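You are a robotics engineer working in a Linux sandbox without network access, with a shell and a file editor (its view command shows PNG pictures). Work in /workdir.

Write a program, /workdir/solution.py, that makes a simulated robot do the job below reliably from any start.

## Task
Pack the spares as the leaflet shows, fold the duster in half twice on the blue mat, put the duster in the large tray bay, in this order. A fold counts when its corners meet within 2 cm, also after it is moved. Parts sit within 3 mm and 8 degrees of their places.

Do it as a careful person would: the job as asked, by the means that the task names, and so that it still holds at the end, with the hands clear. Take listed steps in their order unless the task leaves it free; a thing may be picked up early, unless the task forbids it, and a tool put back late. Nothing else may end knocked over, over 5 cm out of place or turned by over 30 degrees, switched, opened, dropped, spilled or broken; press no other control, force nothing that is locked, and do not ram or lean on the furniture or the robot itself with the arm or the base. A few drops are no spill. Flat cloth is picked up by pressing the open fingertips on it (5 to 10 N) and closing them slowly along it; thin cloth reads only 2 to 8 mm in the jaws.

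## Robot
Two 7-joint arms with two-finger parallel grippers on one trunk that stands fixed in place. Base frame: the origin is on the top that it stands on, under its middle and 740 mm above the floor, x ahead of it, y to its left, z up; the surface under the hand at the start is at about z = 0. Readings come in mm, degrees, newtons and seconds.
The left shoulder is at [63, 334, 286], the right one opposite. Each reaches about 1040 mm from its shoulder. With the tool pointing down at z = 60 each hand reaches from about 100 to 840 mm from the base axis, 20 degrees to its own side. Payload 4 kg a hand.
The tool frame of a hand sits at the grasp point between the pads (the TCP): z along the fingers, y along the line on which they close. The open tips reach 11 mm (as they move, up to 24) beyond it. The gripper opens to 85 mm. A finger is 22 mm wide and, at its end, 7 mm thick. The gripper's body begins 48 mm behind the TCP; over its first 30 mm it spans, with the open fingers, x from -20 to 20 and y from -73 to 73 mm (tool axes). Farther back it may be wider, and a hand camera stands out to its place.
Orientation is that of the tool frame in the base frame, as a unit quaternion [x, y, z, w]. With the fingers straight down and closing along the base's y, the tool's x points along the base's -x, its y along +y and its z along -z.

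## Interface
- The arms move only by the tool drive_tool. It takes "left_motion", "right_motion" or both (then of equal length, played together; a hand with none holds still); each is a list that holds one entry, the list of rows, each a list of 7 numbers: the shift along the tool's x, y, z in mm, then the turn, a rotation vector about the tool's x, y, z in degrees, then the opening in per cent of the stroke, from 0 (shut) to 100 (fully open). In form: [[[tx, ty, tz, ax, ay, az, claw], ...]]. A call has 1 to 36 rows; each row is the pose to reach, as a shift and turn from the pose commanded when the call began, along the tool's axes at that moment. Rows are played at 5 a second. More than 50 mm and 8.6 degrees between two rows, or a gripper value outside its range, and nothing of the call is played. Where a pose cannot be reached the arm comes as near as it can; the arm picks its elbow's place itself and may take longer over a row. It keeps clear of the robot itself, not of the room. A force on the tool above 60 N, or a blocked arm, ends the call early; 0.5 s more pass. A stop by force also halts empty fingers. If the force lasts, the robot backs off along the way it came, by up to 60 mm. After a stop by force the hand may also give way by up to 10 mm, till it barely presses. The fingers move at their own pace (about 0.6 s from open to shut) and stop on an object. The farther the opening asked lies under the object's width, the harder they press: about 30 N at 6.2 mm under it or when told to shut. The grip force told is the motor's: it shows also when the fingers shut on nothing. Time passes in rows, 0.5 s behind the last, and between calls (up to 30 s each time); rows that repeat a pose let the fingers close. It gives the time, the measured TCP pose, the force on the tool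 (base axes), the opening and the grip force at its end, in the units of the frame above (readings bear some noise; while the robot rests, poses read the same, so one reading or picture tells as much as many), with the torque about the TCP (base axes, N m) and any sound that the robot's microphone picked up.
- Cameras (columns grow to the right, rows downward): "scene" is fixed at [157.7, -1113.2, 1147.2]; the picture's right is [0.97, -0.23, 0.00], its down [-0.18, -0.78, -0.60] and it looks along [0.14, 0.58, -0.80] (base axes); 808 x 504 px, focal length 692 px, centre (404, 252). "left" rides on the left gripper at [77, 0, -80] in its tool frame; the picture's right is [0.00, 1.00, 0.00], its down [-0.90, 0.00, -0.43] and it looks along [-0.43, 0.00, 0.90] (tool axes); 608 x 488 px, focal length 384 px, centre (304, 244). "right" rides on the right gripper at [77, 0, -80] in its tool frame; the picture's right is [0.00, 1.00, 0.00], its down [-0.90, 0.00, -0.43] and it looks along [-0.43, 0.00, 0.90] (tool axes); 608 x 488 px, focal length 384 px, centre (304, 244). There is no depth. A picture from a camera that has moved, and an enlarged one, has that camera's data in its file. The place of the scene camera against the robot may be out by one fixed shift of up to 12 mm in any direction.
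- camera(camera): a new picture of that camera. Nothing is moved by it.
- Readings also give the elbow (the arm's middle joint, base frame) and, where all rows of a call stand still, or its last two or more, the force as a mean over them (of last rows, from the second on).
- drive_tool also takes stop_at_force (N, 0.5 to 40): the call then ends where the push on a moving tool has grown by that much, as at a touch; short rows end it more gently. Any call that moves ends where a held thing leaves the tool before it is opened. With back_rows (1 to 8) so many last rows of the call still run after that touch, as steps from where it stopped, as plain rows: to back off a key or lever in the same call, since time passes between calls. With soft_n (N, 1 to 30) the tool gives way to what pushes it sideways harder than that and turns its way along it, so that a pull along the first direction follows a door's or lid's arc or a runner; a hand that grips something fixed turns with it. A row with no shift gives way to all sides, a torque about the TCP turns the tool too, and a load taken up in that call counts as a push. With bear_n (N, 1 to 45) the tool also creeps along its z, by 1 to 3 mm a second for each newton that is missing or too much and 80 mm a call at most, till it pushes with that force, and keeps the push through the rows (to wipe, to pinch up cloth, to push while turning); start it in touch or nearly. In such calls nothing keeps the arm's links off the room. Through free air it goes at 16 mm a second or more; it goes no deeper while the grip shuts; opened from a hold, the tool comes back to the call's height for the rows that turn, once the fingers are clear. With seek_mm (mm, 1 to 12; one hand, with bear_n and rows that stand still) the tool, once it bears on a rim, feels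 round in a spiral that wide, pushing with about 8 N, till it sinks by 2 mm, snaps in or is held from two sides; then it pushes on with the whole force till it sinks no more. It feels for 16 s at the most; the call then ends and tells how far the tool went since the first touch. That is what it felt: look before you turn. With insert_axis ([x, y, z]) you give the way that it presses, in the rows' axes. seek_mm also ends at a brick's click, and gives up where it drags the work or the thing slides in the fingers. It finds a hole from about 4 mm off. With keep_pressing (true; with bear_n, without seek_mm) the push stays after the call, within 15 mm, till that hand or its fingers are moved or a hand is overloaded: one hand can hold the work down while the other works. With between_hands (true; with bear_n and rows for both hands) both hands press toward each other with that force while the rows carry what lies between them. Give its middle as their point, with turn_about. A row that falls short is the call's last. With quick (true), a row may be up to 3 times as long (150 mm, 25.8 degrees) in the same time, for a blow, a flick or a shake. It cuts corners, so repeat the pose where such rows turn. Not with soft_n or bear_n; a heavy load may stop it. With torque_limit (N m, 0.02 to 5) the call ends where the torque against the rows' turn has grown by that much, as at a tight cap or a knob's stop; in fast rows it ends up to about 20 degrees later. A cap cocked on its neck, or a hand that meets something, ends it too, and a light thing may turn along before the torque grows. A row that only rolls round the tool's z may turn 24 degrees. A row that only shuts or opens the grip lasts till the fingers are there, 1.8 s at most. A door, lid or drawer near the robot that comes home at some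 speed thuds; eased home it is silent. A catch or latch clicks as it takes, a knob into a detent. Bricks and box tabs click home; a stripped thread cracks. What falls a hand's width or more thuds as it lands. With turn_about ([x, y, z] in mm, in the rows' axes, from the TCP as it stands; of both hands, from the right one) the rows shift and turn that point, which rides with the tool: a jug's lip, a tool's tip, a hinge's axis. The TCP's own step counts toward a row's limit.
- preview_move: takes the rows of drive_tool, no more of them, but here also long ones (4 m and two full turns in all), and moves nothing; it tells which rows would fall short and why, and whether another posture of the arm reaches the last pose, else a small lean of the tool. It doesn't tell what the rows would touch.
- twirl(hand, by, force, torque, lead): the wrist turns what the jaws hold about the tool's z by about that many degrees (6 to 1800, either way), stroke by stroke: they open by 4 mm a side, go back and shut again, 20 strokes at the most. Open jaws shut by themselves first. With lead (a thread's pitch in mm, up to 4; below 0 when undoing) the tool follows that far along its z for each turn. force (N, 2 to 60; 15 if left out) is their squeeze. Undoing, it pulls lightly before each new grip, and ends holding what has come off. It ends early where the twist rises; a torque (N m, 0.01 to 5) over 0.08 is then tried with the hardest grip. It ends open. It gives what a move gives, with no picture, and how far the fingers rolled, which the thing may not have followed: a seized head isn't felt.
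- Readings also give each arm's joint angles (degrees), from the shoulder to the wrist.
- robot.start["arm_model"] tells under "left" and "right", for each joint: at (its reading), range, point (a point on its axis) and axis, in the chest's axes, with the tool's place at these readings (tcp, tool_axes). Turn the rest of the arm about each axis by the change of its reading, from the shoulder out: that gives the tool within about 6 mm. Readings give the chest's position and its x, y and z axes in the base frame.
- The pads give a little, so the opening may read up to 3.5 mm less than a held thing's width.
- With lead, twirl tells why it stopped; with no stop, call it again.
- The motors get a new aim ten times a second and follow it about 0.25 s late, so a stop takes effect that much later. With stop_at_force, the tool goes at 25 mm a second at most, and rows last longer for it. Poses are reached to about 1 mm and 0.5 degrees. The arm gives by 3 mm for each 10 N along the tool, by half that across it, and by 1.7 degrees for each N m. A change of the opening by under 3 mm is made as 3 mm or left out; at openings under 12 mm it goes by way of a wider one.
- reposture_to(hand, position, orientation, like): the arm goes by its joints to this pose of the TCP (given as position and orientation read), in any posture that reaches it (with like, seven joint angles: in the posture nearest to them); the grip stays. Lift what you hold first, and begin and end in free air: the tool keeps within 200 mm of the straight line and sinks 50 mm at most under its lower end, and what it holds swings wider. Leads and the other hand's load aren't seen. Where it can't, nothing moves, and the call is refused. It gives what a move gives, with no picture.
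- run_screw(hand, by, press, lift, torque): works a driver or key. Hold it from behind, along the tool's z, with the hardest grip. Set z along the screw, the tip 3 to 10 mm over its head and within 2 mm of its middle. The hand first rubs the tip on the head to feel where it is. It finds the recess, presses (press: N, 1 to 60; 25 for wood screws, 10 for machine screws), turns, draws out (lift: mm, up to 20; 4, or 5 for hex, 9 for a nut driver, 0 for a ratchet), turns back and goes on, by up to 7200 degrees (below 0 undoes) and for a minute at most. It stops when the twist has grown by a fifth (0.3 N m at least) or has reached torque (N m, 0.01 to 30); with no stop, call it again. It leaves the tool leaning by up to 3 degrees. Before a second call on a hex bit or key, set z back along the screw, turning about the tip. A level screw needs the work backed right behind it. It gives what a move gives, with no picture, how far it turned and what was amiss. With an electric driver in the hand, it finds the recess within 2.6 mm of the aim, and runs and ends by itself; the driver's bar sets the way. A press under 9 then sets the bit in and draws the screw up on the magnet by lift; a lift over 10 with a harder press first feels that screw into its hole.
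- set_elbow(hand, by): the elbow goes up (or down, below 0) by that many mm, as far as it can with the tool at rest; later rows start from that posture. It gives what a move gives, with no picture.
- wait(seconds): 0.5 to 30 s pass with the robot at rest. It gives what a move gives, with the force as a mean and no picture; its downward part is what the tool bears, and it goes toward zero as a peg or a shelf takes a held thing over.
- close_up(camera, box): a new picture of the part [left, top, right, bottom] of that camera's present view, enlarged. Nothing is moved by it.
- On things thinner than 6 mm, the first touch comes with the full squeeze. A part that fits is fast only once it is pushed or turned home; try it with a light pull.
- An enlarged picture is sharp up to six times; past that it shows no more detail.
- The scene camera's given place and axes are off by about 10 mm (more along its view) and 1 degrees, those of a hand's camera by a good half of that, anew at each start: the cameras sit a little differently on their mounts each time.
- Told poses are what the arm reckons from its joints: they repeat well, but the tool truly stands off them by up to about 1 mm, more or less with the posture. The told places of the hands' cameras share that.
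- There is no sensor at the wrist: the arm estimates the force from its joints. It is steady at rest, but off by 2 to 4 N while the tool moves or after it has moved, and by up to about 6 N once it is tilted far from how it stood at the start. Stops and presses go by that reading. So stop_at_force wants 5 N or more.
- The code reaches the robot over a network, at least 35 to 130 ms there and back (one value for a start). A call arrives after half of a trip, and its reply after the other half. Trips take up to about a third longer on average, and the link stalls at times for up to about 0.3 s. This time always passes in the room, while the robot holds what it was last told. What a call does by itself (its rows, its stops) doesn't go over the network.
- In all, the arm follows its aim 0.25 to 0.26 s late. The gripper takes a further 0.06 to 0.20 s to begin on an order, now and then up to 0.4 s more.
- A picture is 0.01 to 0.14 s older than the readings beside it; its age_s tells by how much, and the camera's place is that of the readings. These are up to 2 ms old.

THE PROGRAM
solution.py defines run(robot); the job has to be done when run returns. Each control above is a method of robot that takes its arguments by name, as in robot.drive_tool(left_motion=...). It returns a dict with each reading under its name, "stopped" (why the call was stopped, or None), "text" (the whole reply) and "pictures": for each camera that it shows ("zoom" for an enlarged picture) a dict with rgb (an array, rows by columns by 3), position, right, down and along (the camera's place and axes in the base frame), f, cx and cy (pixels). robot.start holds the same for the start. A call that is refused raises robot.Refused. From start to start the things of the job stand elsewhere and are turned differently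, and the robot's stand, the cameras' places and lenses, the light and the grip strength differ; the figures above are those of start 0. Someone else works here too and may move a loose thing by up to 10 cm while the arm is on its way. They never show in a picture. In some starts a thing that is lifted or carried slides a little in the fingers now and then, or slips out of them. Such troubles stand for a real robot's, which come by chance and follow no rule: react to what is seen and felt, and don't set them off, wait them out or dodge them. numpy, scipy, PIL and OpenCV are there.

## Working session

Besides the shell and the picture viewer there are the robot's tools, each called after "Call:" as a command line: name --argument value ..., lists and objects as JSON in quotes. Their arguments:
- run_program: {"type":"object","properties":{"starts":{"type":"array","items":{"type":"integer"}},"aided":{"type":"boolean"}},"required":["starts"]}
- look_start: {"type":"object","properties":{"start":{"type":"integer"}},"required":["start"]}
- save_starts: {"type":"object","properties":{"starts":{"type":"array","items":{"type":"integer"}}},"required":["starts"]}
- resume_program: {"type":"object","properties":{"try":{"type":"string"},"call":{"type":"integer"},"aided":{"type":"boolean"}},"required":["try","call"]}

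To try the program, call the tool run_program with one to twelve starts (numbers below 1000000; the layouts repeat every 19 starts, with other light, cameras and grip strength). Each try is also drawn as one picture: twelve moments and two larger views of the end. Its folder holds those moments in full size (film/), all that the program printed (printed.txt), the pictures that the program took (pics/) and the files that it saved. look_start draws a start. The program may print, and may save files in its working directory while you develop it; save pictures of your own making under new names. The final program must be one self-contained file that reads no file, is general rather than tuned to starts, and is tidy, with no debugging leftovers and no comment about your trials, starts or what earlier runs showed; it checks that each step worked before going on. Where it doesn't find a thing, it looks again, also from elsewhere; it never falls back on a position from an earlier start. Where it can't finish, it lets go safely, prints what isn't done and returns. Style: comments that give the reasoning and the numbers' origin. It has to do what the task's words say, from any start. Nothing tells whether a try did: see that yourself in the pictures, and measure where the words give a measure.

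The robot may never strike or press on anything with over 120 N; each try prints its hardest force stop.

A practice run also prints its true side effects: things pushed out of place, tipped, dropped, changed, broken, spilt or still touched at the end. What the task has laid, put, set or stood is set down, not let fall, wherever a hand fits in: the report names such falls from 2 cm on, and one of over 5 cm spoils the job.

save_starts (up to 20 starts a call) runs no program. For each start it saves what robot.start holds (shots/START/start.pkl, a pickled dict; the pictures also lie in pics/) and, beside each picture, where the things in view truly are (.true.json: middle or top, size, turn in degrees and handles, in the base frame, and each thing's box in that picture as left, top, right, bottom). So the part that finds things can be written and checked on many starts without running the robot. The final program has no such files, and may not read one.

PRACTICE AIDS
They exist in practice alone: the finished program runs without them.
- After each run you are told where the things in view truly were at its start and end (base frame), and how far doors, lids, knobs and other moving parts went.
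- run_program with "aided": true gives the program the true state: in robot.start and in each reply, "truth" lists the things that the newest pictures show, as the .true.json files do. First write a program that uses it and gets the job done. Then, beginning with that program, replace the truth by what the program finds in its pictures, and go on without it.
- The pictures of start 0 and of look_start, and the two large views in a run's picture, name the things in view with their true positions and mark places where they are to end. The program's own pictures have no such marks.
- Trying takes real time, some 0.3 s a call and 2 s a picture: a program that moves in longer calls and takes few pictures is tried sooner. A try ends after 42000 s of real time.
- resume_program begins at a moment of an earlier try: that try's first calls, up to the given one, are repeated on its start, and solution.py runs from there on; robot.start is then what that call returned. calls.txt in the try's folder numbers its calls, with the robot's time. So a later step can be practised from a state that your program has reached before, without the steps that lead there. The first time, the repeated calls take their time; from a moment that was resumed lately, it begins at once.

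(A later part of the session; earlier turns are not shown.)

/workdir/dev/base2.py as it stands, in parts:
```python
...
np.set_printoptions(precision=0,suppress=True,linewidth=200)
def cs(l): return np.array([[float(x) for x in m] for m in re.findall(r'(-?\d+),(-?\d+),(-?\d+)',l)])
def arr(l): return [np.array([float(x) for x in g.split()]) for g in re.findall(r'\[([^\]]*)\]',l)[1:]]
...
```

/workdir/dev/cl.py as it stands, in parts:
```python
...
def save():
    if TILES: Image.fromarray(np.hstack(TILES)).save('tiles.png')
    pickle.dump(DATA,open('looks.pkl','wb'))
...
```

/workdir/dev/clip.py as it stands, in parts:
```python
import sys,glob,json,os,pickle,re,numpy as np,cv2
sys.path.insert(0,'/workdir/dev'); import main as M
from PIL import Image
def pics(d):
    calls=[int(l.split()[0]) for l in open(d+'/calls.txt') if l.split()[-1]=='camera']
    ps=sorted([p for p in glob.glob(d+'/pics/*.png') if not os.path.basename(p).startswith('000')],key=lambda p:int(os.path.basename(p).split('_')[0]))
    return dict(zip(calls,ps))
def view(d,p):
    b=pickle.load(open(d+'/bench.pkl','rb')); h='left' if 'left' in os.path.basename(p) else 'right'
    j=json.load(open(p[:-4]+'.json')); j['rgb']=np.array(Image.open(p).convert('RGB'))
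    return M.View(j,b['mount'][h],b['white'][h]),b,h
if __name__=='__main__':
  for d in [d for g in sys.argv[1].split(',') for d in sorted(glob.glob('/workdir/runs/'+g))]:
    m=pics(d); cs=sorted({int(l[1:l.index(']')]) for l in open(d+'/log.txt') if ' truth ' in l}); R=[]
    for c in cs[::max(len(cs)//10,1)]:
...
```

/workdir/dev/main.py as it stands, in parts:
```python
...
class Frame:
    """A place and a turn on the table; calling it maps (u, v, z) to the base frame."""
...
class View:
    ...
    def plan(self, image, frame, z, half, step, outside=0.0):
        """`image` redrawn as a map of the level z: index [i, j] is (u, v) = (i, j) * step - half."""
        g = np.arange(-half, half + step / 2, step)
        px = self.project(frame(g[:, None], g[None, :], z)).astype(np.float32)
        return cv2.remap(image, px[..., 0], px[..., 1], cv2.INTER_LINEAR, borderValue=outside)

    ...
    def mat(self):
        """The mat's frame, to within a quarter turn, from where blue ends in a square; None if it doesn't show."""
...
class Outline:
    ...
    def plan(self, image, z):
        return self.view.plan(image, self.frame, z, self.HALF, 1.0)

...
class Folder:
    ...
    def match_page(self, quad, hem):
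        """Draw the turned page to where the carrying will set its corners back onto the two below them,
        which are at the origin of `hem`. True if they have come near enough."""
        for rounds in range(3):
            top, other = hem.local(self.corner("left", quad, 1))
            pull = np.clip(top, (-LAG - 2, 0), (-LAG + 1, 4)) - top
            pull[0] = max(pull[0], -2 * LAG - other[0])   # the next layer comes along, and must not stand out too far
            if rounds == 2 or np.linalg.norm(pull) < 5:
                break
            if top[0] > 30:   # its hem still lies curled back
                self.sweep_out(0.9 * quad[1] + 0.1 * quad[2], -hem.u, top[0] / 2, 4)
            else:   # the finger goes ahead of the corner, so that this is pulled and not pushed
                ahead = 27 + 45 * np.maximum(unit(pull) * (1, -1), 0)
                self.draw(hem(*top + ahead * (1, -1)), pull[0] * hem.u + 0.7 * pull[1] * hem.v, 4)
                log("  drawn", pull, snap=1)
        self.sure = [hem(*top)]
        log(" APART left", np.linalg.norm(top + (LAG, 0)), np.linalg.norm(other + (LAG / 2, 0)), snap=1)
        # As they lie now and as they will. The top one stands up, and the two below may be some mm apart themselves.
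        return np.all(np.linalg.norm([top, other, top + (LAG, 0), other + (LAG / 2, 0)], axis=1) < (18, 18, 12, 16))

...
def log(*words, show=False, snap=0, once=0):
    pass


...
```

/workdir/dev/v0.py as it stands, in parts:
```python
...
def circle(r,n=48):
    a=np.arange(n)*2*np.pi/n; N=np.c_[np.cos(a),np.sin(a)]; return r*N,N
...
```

```bash
cd /workdir && cat > dev/story.py <<'EOF'
"""story.py glob out: per attempt a row: flat, half fold first, half fold last, first corner after turn, last corner"""
import sys; sys.path.insert(0,'/workdir/dev')
from clip import *
def cs(l): return np.array([[float(x) for x in m] for m in re.findall(r'(-?\d+),(-?\d+),(-?\d+)',l)])
def tile(d,m,c,l,centre,half,name):
    c=max(k for k in m if k<=c and 'scene' not in m[k]); v,b,h=view(d,m[c]); mat=M.Frame(*b['mat']); S=300
    st=2*half/S; im=v.plan(v.rgb,M.Frame(mat(*centre),mat.yaw),6,half,st)
    im=np.ascontiguousarray(np.uint8(np.clip(np.rot90(im),0,255)))[:S,:S].copy()
    for p,col in zip(cs(l),((255,0,0),(0,160,0),(0,0,255),(0,0,0))):
        cv2.circle(im,(int(S/2+(p[0]-centre[0])/st),int(S/2-(p[1]-centre[1])/st)),2,col,-1)
    cv2.putText(im,name,(3,14),0,.5,(255,255,255),1); return cv2.resize(im,(S,S))
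rows=[]
for d in [d for g in sys.argv[1].split(',') for d in sorted(glob.glob('/workdir/runs/'+g))]:
    m=pics(d); L=open(d+'/log.txt').read().split('\n'); num=lambda l:int(l[1:l.index(']')])
    for i in [i for i,l in enumerate(L) if ' FLAT ' in l]:
        seg=L[i:]; seg=seg[:next((k for k,l in enumerate(seg) if 'REDO' in l or 'APART left' in l),len(seg)-1)+1]
        me=[l for l in seg if ' measure ' in l]; t=next((k for k,l in enumerate(seg) if ' turned ' in l),None)
        if not me: continue
        n=d.split('start')[1]+'@'+str(num(seg[0]))
        r=[tile(d,m,num(seg[0]),seg[0],(30,65),175,n),tile(d,m,num(me[0]),me[0],(30,85),175,''),tile(d,m,num(me[-1]),me[-1],(30,85),175,'')]
        co=[l for l in seg[t:] if ' corner ' in l] if t else []
        r+=[tile(d,m,num(l),l,(-50,110),100,'') for l in (co[0],co[-1])] if co else [0*r[0]]*2
        rows.append(np.hstack(r))
for k in range(0,len(rows),5): Image.fromarray(np.vstack(rows[k:k+5])).save(f'/workdir/tmp/{sys.argv[2]}{k//5}.png')
print(len(rows))
EOF
python3 dev/story.py '200_start9[5689],200_start10[345]' story
```

```text
10
```

View /workdir/tmp/story0.png

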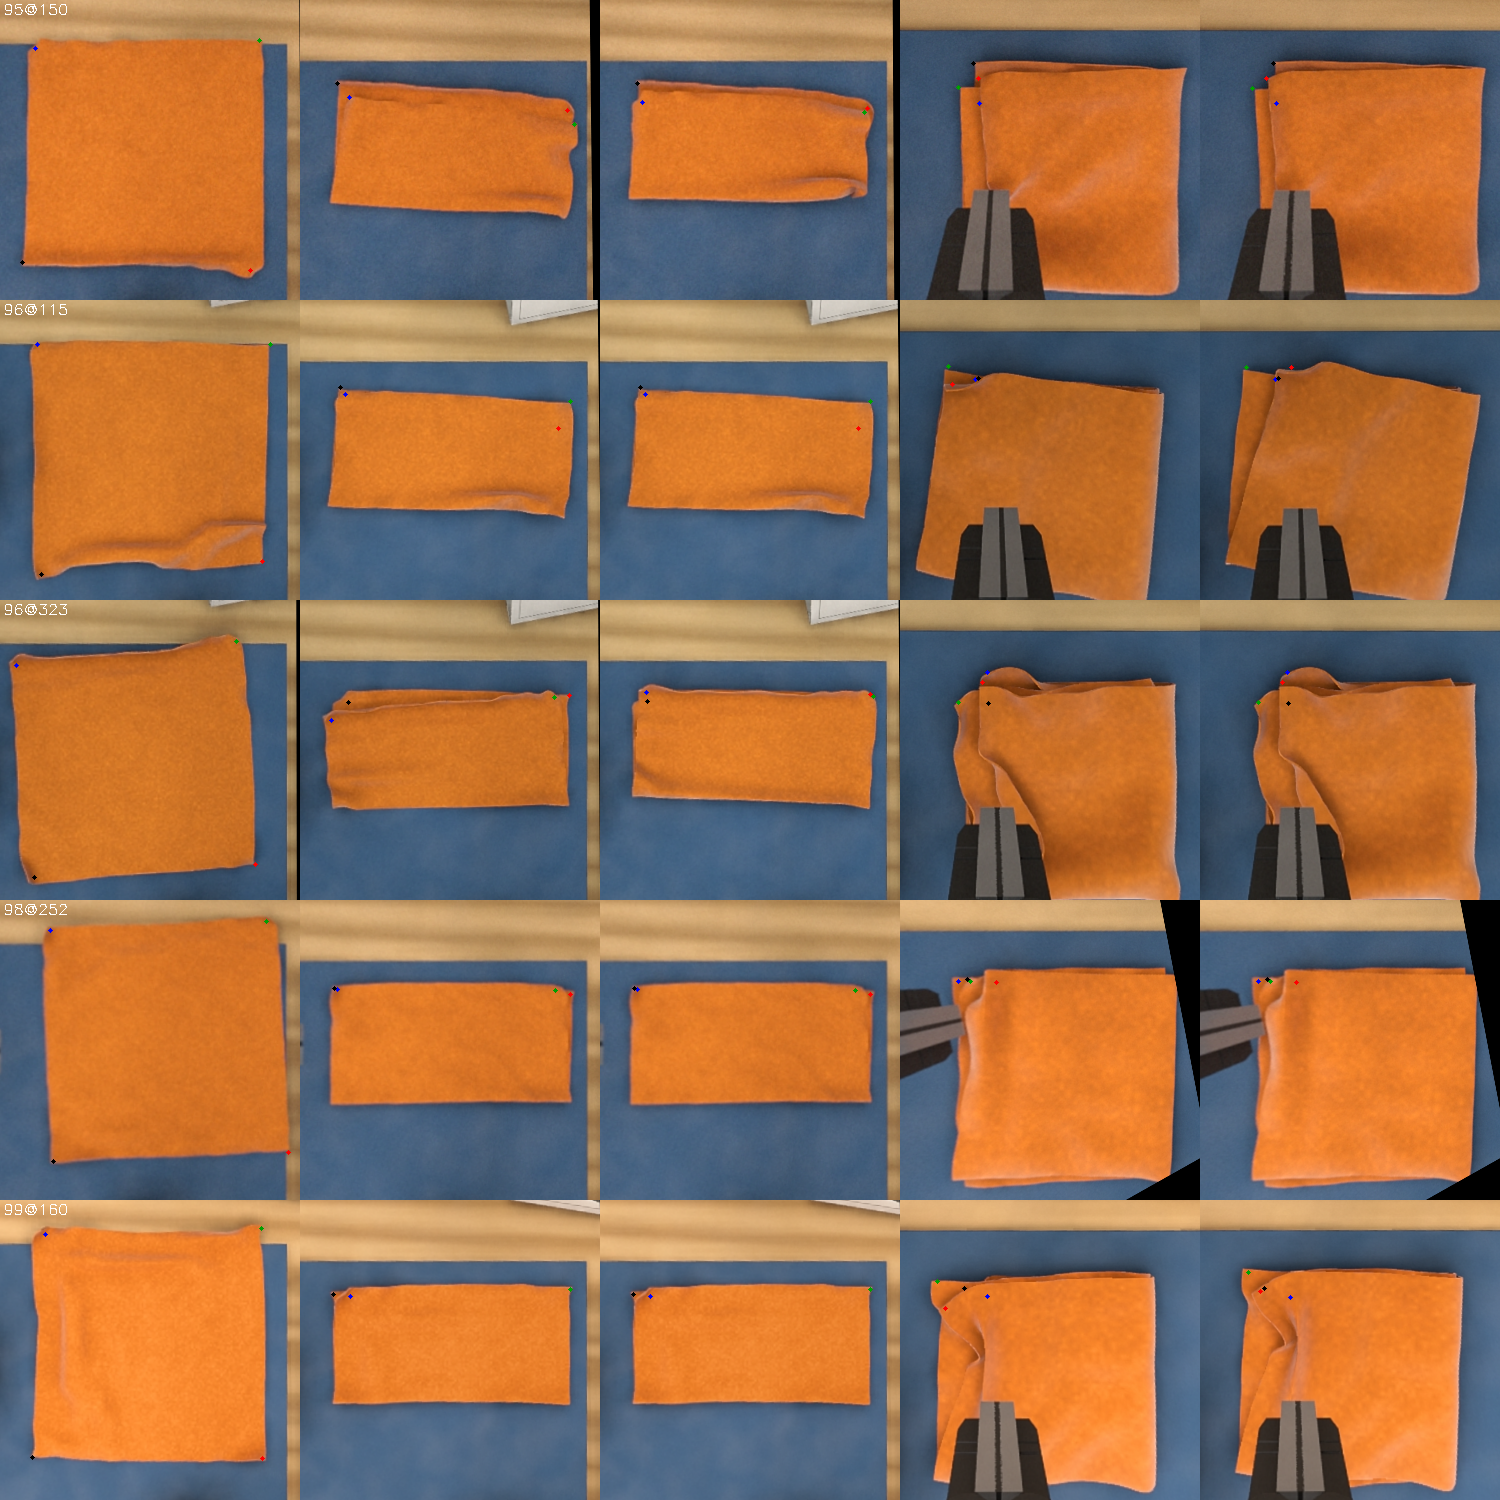

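View /workdir/tmp/story1.png

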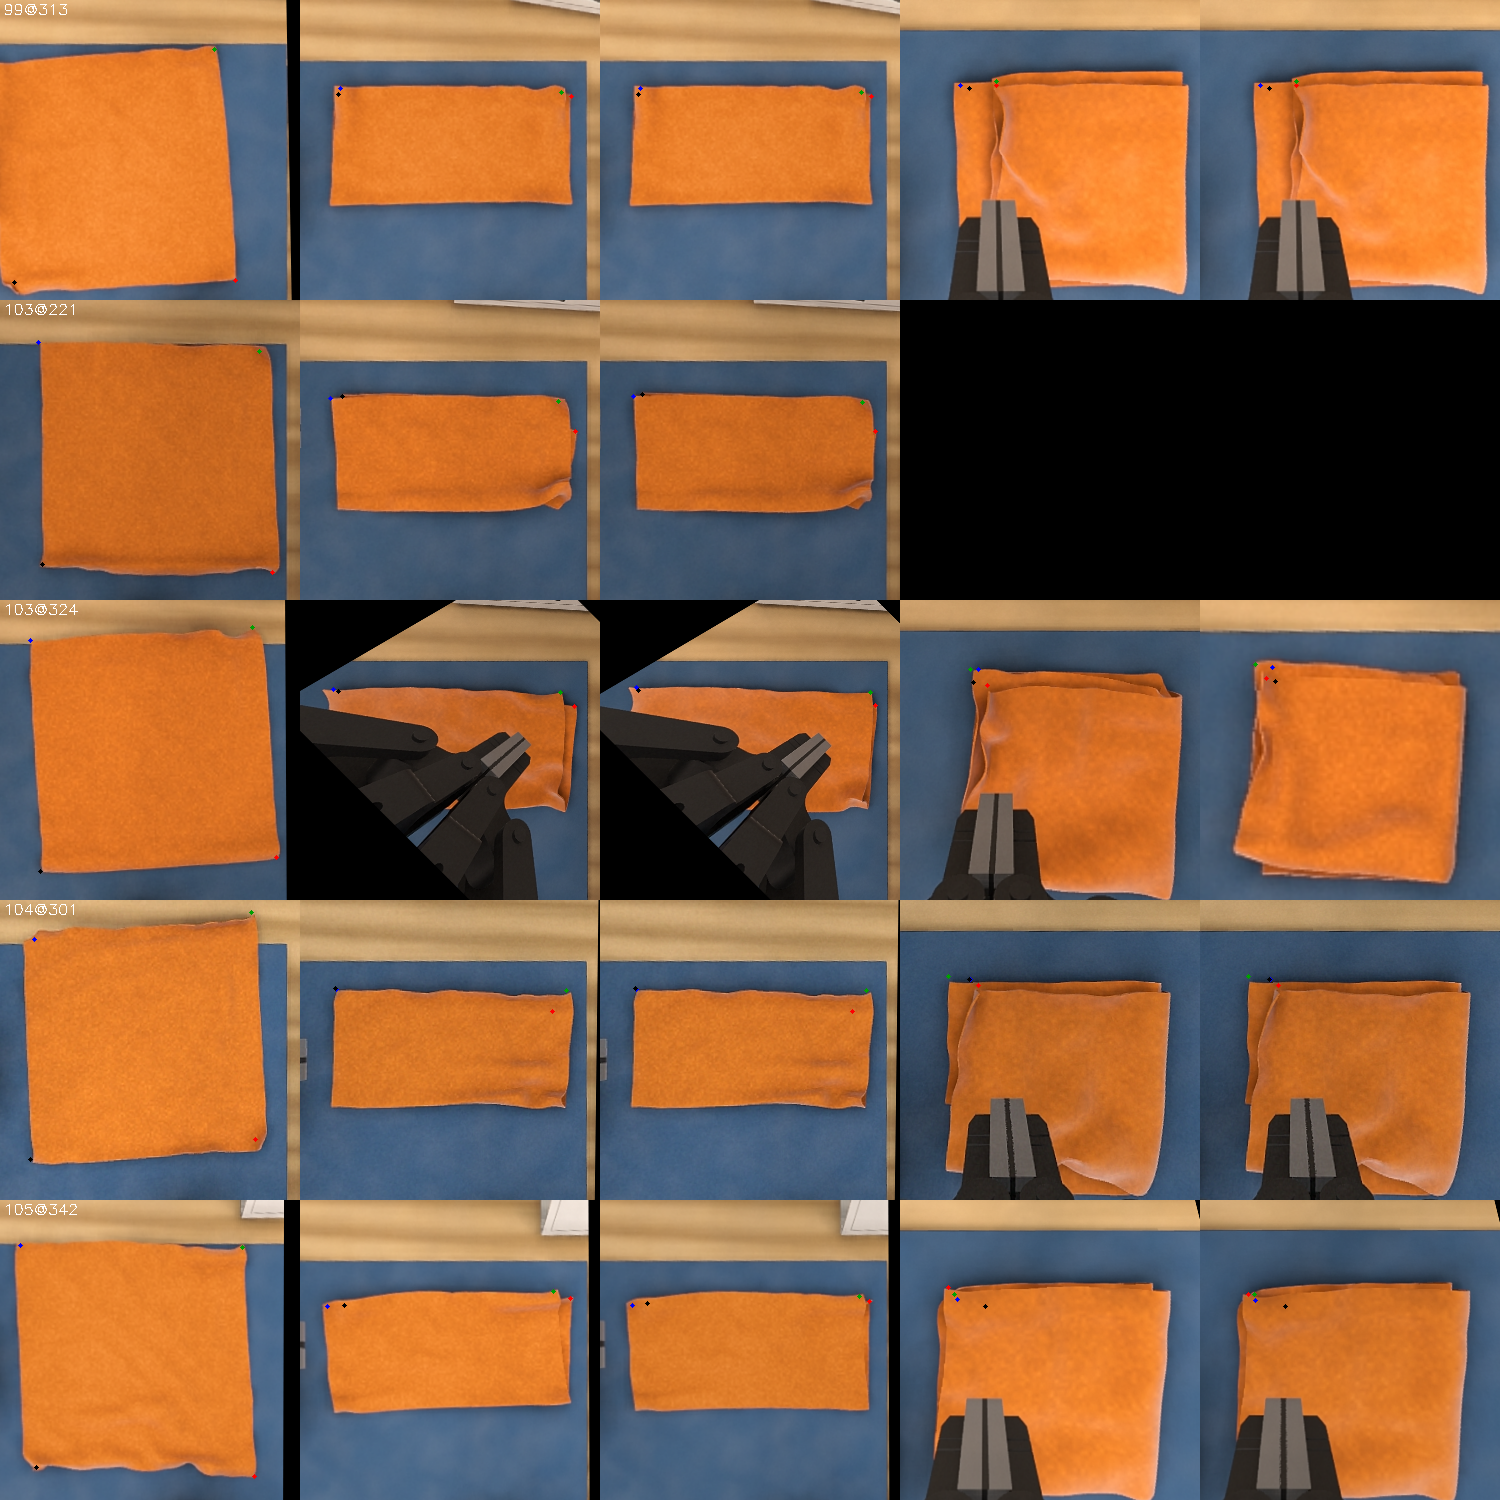

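```bash
cd /workdir && cat > /tmp/f3.py <<'EOF'
import glob,re,numpy as np
np.set_printoptions(precision=0,suppress=True)
def cs(l): return np.array([[float(x) for x in m] for m in re.findall(r'(-?\d+),(-?\d+),(-?\d+)',l)])
for d in sorted(glob.glob('runs/19[789]_*')+glob.glob('runs/200_*')):
    L=open(d+'/log.txt').read().split('\n')
    for i in [i for i,l in enumerate(L) if ' FLAT ' in l]:
        seg=L[i:i+14]; g=lambda k:next((l for l in seg if k in l),'')
        F=cs(seg[0]); C=cs(g(' measure '))
        if len(C)<4: continue
        w=re.findall(r", (\d+), ([\d.]+)\)",g('pinched')); way=[l for l in L[:i] if ' same ' in l or ' flip ' in l or 'unfold' in l][-1].split()[-1]
        print(d[5:8],'%3s'%d.split('start')[1],'%2s'%way[:2],'mid L %4d,%3d R %3d,%3d'%(*(F[2]+F[3])[:2]/2,*(F[0]+F[1])[:2]/2),'z',*['%2d'%z for z in F[:,2]],'w',*['%s/%s'%x for x in w],'held',*['%3s'%x for x in g(' held ').split()[2:]],
          '| B v %3d %3d T v %3d %3d'%(C[3,1],C[0,1],C[2,1],C[1,1]),'| B u %4d %3d T u %4d %3d'%(C[3,0],C[0,0],C[2,0],C[1,0]))
EOF
python3 /tmp/f3.py; for s in 98 99; do echo == $s; grep -E "corner|HALF|evened|taken|turned|drawn|APART|no stroke|cannot|smoothed" runs/200_start$s/log.txt | tail -19| cut -c1-140; done
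```

```text
197  85  1 mid L -105, 73 R 162, 72 z  8  1  1  4 w 28/2.4 30/2.0 held 2.4   2 | B v 141 157 T v 154 159 | B u -101 171 T u -107 164
197  86  1 mid L -123, 58 R 145, 51 z  4  6  4  4 w 28/1.9 31/4.3 held 1.9 1.9 | B v 148 143 T v 155 159 | B u  -95 168 T u -108 159
197  86 -1 mid L -137, 96 R 132,100 z 19  6  1 15 w 28/3.1 29/1.9 held 1.9 1.9 | B v 137 160 T v 155 158 | B u -116 156 T u -105 168
197  87 -1 mid L -119, 61 R 144, 49 z  4  4 14  4 w 28/3.5 30/8.0 held 1.9 1.9 | B v 155 141 T v 141 140 | B u  -89 181 T u -104 163
197  87 -1 mid L -109, 54 R 161, 63 z  4  3  6  4 w 28/3.2 30/1.9 held 1.9 1.9 | B v 154 156 T v 155 139 | B u -117 160 T u  -90 178
197  88 -1 mid L -116, 55 R 146, 57 z  9  5 21 21 w 28/2.0 30/2.0 held   2   2 | B v 157 138 T v 138 156 | B u -100 173 T u -113 156
197  88  1 mid L  -96, 58 R 173, 70 z  4  1 11 21 w 28/2.0 30/3.2 held   2 2.4 | B v 159 136 T v 157 151 | B u -106 170 T u -111 163
197  88 -1 mid L  -95, 60 R 175, 68 z  4 11  4  4 w 29/2.0 30/4.0 held   2 1.6 | B v 166 151 T v 143 142 | B u  -97 163 T u -104 169
197  88  1 mid L -119, 72 R 147, 61 z 22 14  5  4 w 28/2.0 30/6.4 held   2   2 | B v 153 171 T v 158 135 | B u -118 149 T u  -93 173
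197  89 -1 mid L -109, 51 R 158, 51 z  4 22 15 16 w 29/2.1 30/2.1 held 2.1 2.1 | B v 158 152 T v 156 145 | B u  -99 171 T u -109 156
197  89 -1 mid L -109, 51 R 153, 71 z 17 12  4 24 w 29/3.6 30/2.1 held 2.1 2.1 | B v 158 152 T v 157 159 | B u  -96 175 T u -104 161
197  89  1 mid L  -93, 55 R 165, 76 z 23 20 17 20 w 28/2.1 29/2.1 held 2.1 2.1 | B v 155 155 T v 151 145 | B u -102 168 T u  -94 170
197  90 -1 mid L -105, 53 R 162, 54 z 19  8  4 11 w 28/3.5 30/3.9 held   2   2 | B v 155 118 T v 157 110 | B u -101 153 T u  -86 178
197  90 -1 mid L  -95, 50 R 171, 54 z  4  8 18  4 w 28/2.0 30/4.3 held   2 2.3 | B v 148 140 T v 153 130 | B u -112 161 T u  -88 174
197  91 -1 mid L -114, 56 R 153, 57 z 23  4 15  9 w 28/2.0 29/8.0 held   2 2.8 | B v 157 136 T v 157 126 | B u -109 149 T u  -91 179
197  91 -1 mid L -104, 51 R 164, 63 z 18  9 18  5 w 29/2.0 30/2.0 held   2   2 | B v 156 155 T v 150 154 | B u -106 169 T u  -99 168
197  93 -1 mid L -106, 59 R 163, 52 z  4 14 13  4 w 28/3.1 29/1.9 held 1.9 1.9 | B v 153 157 T v 157 149 | B u -109 166 T u -101 167
197  94  1 mid L -113, 76 R 153, 78 z  4  1 17 16 w 28/2.0 30/2.0 held   2   2 | B v 157 150 T v 149 158 | B u -109 161 T u  -99 165
197  94  1 mid L -107, 81 R 161, 93 z  9  6  4  4 w 28/2.0 28/2.5 held   2 2.5 | B v 167 155 T v 143 154 | B u -100 159 T u -107 158
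197  94  1 mid L -119, 65 R 146, 56 z  9 12  7  4 w 28/3.5 30/2.0 held   2   2 | B v 142 149 T v 158 149 | B u -108 162 T u  -98 167
198  44 -1 mid L -114, 56 R 161, 55 z  5  3  3  4 w 29/2.0 30/2.5 held   2 2.5 | B v 156 139 T v 158 140 | B u  -97 178 T u -100 173
198  45  1 mid L -103, 87 R 159, 68 z  5 17  1 16 w 28/2.0 30/2.0 held   2   2 | B v 157 150 T v 156 153 | B u -100 172 T u -109 159
198  46  1 mid L  -98, 79 R 167, 57 z  4  9  1  4 w 28/2.1 29/2.1 held 2.1 2.1 | B v 157 152 T v 160 152 | B u  -98 177 T u -101 169
198  47 -1 mid L -119, 54 R 150, 67 z  4  2  4 28 w 28/2.0 32/2.7 held   2 2.3 | B v 156 144 T v 158 154 | B u -103 170 T u -107 167
198  48  1 mid L -113, 73 R 153, 58 z  7 11 14 19 w 28/4.4 30/1.9 held 1.9 1.9 | B v 160 146 T v 154 151 | B u -101 171 T u -108 160
198  49 -1 mid L  -89, 64 R 171, 51 z  4  8  4  4 w 28/4.8 30/6.4 held 2.3 2.3 | B v 148 153 T v 146 129 | B u -110 161 T u  -85 179
198  51  1 mid L  -82,113 R 184,100 z  4  2  1  4 w 29/2.0 29/2.0 held   2   2 | B v 158 155 T v 159 159 | B u -106 171 T u -106 167
198  52 -1 mid L  -75, 79 R 194, 69 z  4  1  1  4 w 28/1.9 30/1.9 held 1.9 1.9 | B v 155 157 T v 159 159 | B u -100 171 T u -107 164
198  53 -1 mid L -101, 59 R 164, 51 z  4 11  4  5 w 29/6.5 29/7.5 held 2.5 2.8 | B v 155 132 T v 145 126 | B u -100 174 T u  -88 177
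198  54 -1 mid L -109, 63 R 159, 53 z 12  4  4  4 w 28/2.0 30/2.0 held   2   2 | B v 155 156 T v 158 157 | B u -104 169 T u -105 166
198  55 -1 mid L -114, 62 R 158, 54 z  4  7  4  4 w 28/2.1 30/2.1 held 2.1 2.1 | B v 152 165 T v 159 142 | B u -115 161 T u -100 173
199  56  1 mid L -102, 75 R 153, 67 z  4  1  6 13 w 28/2.0 30/6.6 held   2 2.3 | B v 159 143 T v 158 157 | B u  -99 176 T u  -87 164
199  58  1 mid L -126, 97 R 137, 78 z 11  5  9 12 w 29/4.9 30/2.9 held   2 2.3 | B v 155 138 T v 147 139 | B u  -99 171 T u  -92 173
199  59  1 mid L  -88, 78 R 168, 76 z 10  1 20 10 w 28/4.3 28/2.0 held   2   2 | B v 142 155 T v 172 152 | B u -109 164 T u  -73 181
199  61 -1 mid L -115, 50 R 155, 65 z  9  3  4 11 w 29/2.1 30/2.1 held 2.1 2.3 | B v 158 152 T v 157 158 | B u -107 166 T u -108 168
199  62  1 mid L -106, 80 R 156, 76 z  9  6 11  4 w 28/2.0 28/2.0 held   2   2 | B v 152 145 T v 152 150 | B u  -90 180 T u  -90 181
199  64 -1 mid L -105, 53 R 157, 51 z  4  4 15 18 w 28/2.9 30/9.6 held   2 9.3 | B v 158 137 T v 156 154 | B u  -95 178 T u -106 154
199  65 -1 mid L -104, 50 R 163, 57 z  9  4 18 13 w 28/2.5 29/2.0 held   2   2 | B v 153 140 T v 158 152 | B u -106 164 T u  -95 171
199  66 -1 mid L -118, 62 R 144, 56 z  8  4  3  4 w 28/2.0 30/3.2 held   2 2.4 | B v 145 139 T v 157 142 | B u  -97 170 T u -105 159
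199  67 -1 mid L  -86, 58 R 173, 62 z 12  4  4  4 w 28/2.0 30/7.1 held   2   2 | B v 152 166 T v 159 134 | B u -109 145 T u  -94 180
200 100 -1 mid L -108, 62 R 164, 59 z  4  2 15  4 w 28/2.0 29/3.2 held   2   2 | B v 157 153 T v 137 160 | B u  -98 176 T u -111 157
200 100  1 mid L  -93, 96 R 172, 96 z  5 26  9  7 w 28/4.0 28/3.2 held   2   2 | B v 158 153 T v 155 148 | B u  -98 175 T u -104 156
200 101 -1 mid L -124, 59 R 139, 42 z  7  4 12 16 w 28/2.0 30/2.0 held   2   2 | B v 155 137 T v 155 155 | B u  -97 175 T u -108 157
200 103 -1 mid L  -98, 61 R 165, 51 z  7 24  4  4 w 28/4.0 29/3.5 held 2.4 3.5 | B v 148 107 T v 145 142 | B u  -95 176 T u -109 156
200 103  1 mid L -104, 58 R 163, 74 z  4  1  4  4 w 28/2.0 28/4.0 held   2   2 | B v 153 136 T v 156 152 | B u -100 175 T u -106 159
200 104  1 mid L -107, 65 R 150, 93 z 22  9  1  4 w 28/1.9 29/1.9 held 1.9 2.6 | B v 157 130 T v 156 155 | B u -104 149 T u -103 166
200 105 -1 mid L -112, 57 R 145, 51 z  4 12 14 17 w 30/7.5 30/2.0 held 2.3   2 | B v 137 145 T v 136 153 | B u  -93 171 T u -113 151
200 106  1 mid L -118, 86 R 150, 69 z 13  1  1  4 w 28/2.0 30/6.8 held   2   2 | B v 155 161 T v 158 142 | B u -122 148 T u -100 167
200 106  1 mid L  -99, 75 R 168, 74 z 15  9 14 17 w 28/6.5 30/6.5 held   2 2.4 | B v 154 133 T v 157 142 | B u  -94 182 T u  -93 169
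200  95 -1 mid L -111, 58 R 152, 58 z  4  4  4  4 w 28/2.0 29/1.7 held   2 1.7 | B v 163 131 T v 146 115 | B u -101 167 T u  -87 175
200  96 -1 mid L  -99, 54 R 165, 61 z  7  4 14 19 w 28/2.0 31/2.9 held   2 2.3 | B v 158 110 T v 150 142 | B u  -98 156 T u  -92 171
200  96  1 mid L -115, 40 R 142, 62 z  4 14 21 23 w 28/2.0 30/2.0 held   2   2 | B v 141 149 T v 120 146 | B u  -89 169 T u -108 152
200  97  1 mid L -100, 65 R 166, 68 z 12  2  2  4 w 28/1.9 28/1.9 held 1.9 1.9 | B v 148 155 T v 155 155 | B u -105 170 T u -101 169
200  98  1 mid L  -84, 70 R 178, 80 z  4 12 18 17 w 28/2.0 28/2.9 held   2   2 | B v 157 150 T v 156 154 | B u -105 170 T u -101 153
200  99  1 mid L  -99, 70 R 160, 73 z 23 10 20  5 w 28/4.0 30/3.1 held 1.9 1.9 | B v 150 156 T v 147 156 | B u -106 170 T u  -86 171
200  99 -1 mid L -142, 38 R 117, 47 z  5 14  6 19 w 28/4.3 30/1.9 held 1.9 1.9 | B v 150 148 T v 157 152 | B u -100 172 T u  -98 160
== 98
[97]   ?? cannot fall short: row 2, 3, 4, 5 (row 2: the arm would meet the other arm; short by 26.0 mm and 3.0 degrees; another posture of t
[269]   corner 0 [172.6 162.7] [160.4 151. ] [170.4 151.2] 170,150,12 153,154,15 -101,156,21 -105,157,4 |275
[271]   corner 1 [-107.7  163.2] [-102.2  157.6] [-103.2  157.2] 170,150,12 153,154,15 -101,156,21 -105,157,4 |275
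[271]  HALF [9.9 0.3 7.  0. ]
[278]   taken 61 12.74 8.5 134,133,18 123,143,33 -101,156,21 -105,157,4 |240
[286]   taken 74 0 3.6 119,134,17 108,141,39 -102,155,21 -105,157,4 |226
[292]   turned 35 -86,153,17 -99,152,11 -107,156,18 -105,157,4 |23
[296]   smoothed -86,153,17 -99,152,11 -107,156,18 -105,157,4 |23
[300]   smoothed -86,153,17 -99,152,11 -107,156,18 -105,157,4 |23
[302]   corner 1 [-107.7  163.2] [-92.7 162.2] [-113.7  157.3] -86,155,10 -103,156,9 -111,156,14 -105,157,4 |25
[302]  APART left 15.69 10.56 -86,155,10 -103,156,9 -111,156,14 -105,157,4 |25
[305]   ?? cannot fall short: row 1, 2, 3 (row 1: the arm would meet the robot's body; short by 121.0 mm and 19.0 degrees; another posture o
[317]   ?? cannot fall short: row 1, 2, 3 (row 1: the arm would meet the other arm; short by 16.0 mm and 1.0 degrees; no clear posture reach
[323]   ?? cannot fall short: row 1, 2, 3 (row 1: the arm would meet the robot's body; short by 137.0 mm and 18.0 degrees; another posture o
[339]   ?? cannot fall short: row 1, 2, 3 (row 1: the arm would meet the robot's body; short by 141.0 mm and 24.0 degrees; another posture o
[358]   ?? cannot fall short: row 1, 2, 3 (row 1: the arm would meet the robot's body; short by 75.0 mm and 14.0 degrees; another posture of
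== 99
[193]   turned 35 -109,138,37 -119,149,33 -89,148,19 -106,152,9 |33
[197]   smoothed -109,138,37 -119,149,33 -89,148,19 -106,152,9 |33
[201]   smoothed -109,138,37 -119,149,33 -89,148,19 -106,152,9 |33
[203]   corner 1 [-105.9  158.5] [-118.6  142.7] [-127.9  155.7] -120,138,21 -125,156,15 -92,146,9 -107,151,8 |35
[208]   drawn [3.7 9.6] -117,143,22 -123,158,14 -91,147,8 -107,151,8 |34
[210]   corner 1 [-105.9  158.5] [-125.3  146.2] [-126.9  158.2] -117,143,22 -123,158,14 -91,147,8 -107,151,8 |34
[215]   drawn [8.3 6. ] -110,149,22 -118,162,10 -90,145,8 -107,151,9 |33
[217]   corner 1 [-105.9  158.5] [-114.   151.2] [-120.9  163.8] -110,149,22 -118,162,10 -90,145,8 -107,151,9 |33
[217]  APART left 1.55 15.39 -110,149,22 -118,162,10 -90,145,8 -107,151,9 |33
[331]   corner 0 [168.5 158.2] [158.3 152.3] [169.  148.2] 172,148,8 160,152,21 -98,157,20 -100,150,4 |272
[333]   corner 1 [-103.8  159.8] [-100.8  155.2] [-101.9  154.8] 172,148,8 160,152,21 -98,157,20 -100,150,4 |272
[333]  HALF [10.7 -4.   7.5  0. ]
[340]   taken 61 12.26 7.6 124,134,26 108,140,44 -98,157,20 -100,150,4 |225
[348]   taken 74 0 7.9 118,135,25 97,138,46 -99,156,20 -100,150,4 |219
[354]   turned 35 -52,146,28 -91,148,16 -110,154,10 -100,150,4 |61
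[358]   smoothed -52,146,28 -91,148,16 -110,154,10 -100,150,4 |61
[362]   smoothed -52,146,28 -91,148,16 -110,154,10 -100,150,4 |61
[364]   corner 1 [-103.8  159.8] [-87.9 152.5] [-113.4  154. ] -86,153,22 -86,156,9 -110,153,7 -104,151,4 |29
[364]  APART left 18.35 11.87 -86,153,22 -86,156,9 -110,153,7 -104,151,4 |29
```

```bash
cd /workdir; ls runs/192_start68; grep -n -i -B2 -A12 "variant" runs/192_start68/*.py 2>/dev/null | head -50; for d in runs/192_*; do grep -A6 " FLAT " $d/log.txt | grep -E "variant|VAR|pinched|held|measure" | sed -E 's/measure \[[^]]*\] \[[^]]*\]//' | cut -c1-90 | tr '\n' ' '; echo; done
```

```text
bench.pkl
calls.txt
film
film.png
joints.txt
log.txt
looks.pkl
ord.pkl
pics
printed.txt
shots.png
solution.py
tiles.png
7-    f=main.Folder.fold_once
8-    def g(s,*a):
9:        v=V.pop(0); main.P.update(wide1=v[0],ease1=v[1]); dv.log(' VARIANT',v); return f(s,*a)
10-    main.Folder.fold_once=g
11-    main.LIMITS=((24,19),(45,19)); main.ROUNDS=8
12-    st.whole(robot,pack=False)
[102]   pinched ('l', 31, 2.0) ('r', 32, 2.8) [105]   held 2 2.8 [110]   9.68 True 171,140,4 172,142,16 -91,148,29 -104,145,10 |276 [287]   pinched ('l', 30, 2.0) ('r', 33, 3.2) [290]   held 2 3.2 [295]   5.17 True 174,139,4 174,143,12 -92,157,26 -103,153,8 |278 
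[127]   pinched ('l', 30, 7.5) ('r', 31, 2.7) [130]   held 2.7 2.7 [135]   16.71 True 164,122,4 161,144,12 -108,140,10 -110,131,7 |274 [301]   !! stopped in row 5 (left hand): the held thing left the tool; the commanded pose  [301]   pinched ('l', 30, 13.2) ('r', 31, 12.9) [306]   6.56 True 153,-9,17 116,228,1 -151,172,9 -115,-69,9 |376 
[102]   pinched ('l', 30, 2.4) ('r', 33, 2.4) [104]   !! stopped in row 6 (left hand): the arm was blocked (upper arm on something outsi [105]   held 2.4 2.4 
[191]   !! stopped in row 13 (right hand): the held thing left the tool; the commanded pos [192]   pinched ('l', 34, 4.8) ('r', 34, 2.0) [195]   held 2.8 2 [200]   8.37 True 170,134,4 156,166,17 -100,144,21 -103,129,16 |273 
[126]   pinched ('l', 30, 2.6) ('r', 32, 3.8) [129]   held 2.6 1.9 [134]   13.97 True 172,141,6 168,156,8 -100,145,12 -104,144,11 |276 [328]   !! stopped in row 4 (right hand): the held thing left the tool; the commanded pose [328]   pinched ('l', 30, 14.7) ('r', 32, 14.7) [333]   6.39 True 154,-54,4 165,192,4 -111,195,7 -112,-45,17 |364 

[85]   !! stopped in row 5 (left hand): the held thing left the tool; the commanded pose i [85]   pinched ('l', 30, 12.8) ('r', 39, 13.2) [90]   7.61 True 150,-80,4 152,190,10 -115,176,4 -120,-64,4 |372 [124]   pinched ('l', 29, 1.9) ('r', 31, 2.9) [127]   held 1.9 3.1 [132]   5.73 True 172,135,11 172,142,12 -95,159,8 -104,157,9 |277 
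[328]   !! stopped in row 5 (right hand): the held thing left the tool; the commanded pose [328]   pinched ('l', 30, 12.8) ('r', 32, 12.8) [333]   7 True 158,-54,4 161,194,2 -117,187,4 -113,-47,4 |366 [361]   !! stopped in row 4 (right hand): the held thing left the tool; the commanded pose [361]   pinched ('l', 29, 16.1) ('r', 32, 16.3) [367]   67.02 True 160,-48,4 164,185,4 -115,189,4 -110,-48,4 |363 
[253]   pinched ('l', 28, 2.0) ('r', 31, 2.0) [256]   held 2 2.4 [261]   4.99 True 172,147,16 167,157,9 -106,156,9 -98,156,8 |278 [630]   pinched ('l', 29, 2.7) ('r', 31, 2.0) [633]   held 2.7 2 [638]   9.45 True 174,142,13 157,151,4 -111,137,17 -99,150,20 |285 
[178]   pinched ('l', 30, 2.5) ('r', 30, 7.6) [181]   held 2.5 2.9 [186]   10.85 True 171,119,4 156,140,14 -103,145,4 -100,130,4 |275 
[182]   pinched ('l', 28, 7.6) ('r', 28, 2.4) [185]   held 2.4 2.4 [190]   19.37 True 172,144,4 165,137,19 -101,142,8 -105,143,5 |276 [360]   pinched ('l', 29, 2.8) ('r', 30, 2.0) [363]   held 2.8 2 [368]   4.9 True 168,137,16 161,140,23 -103,139,21 -102,141,11 |271 
```

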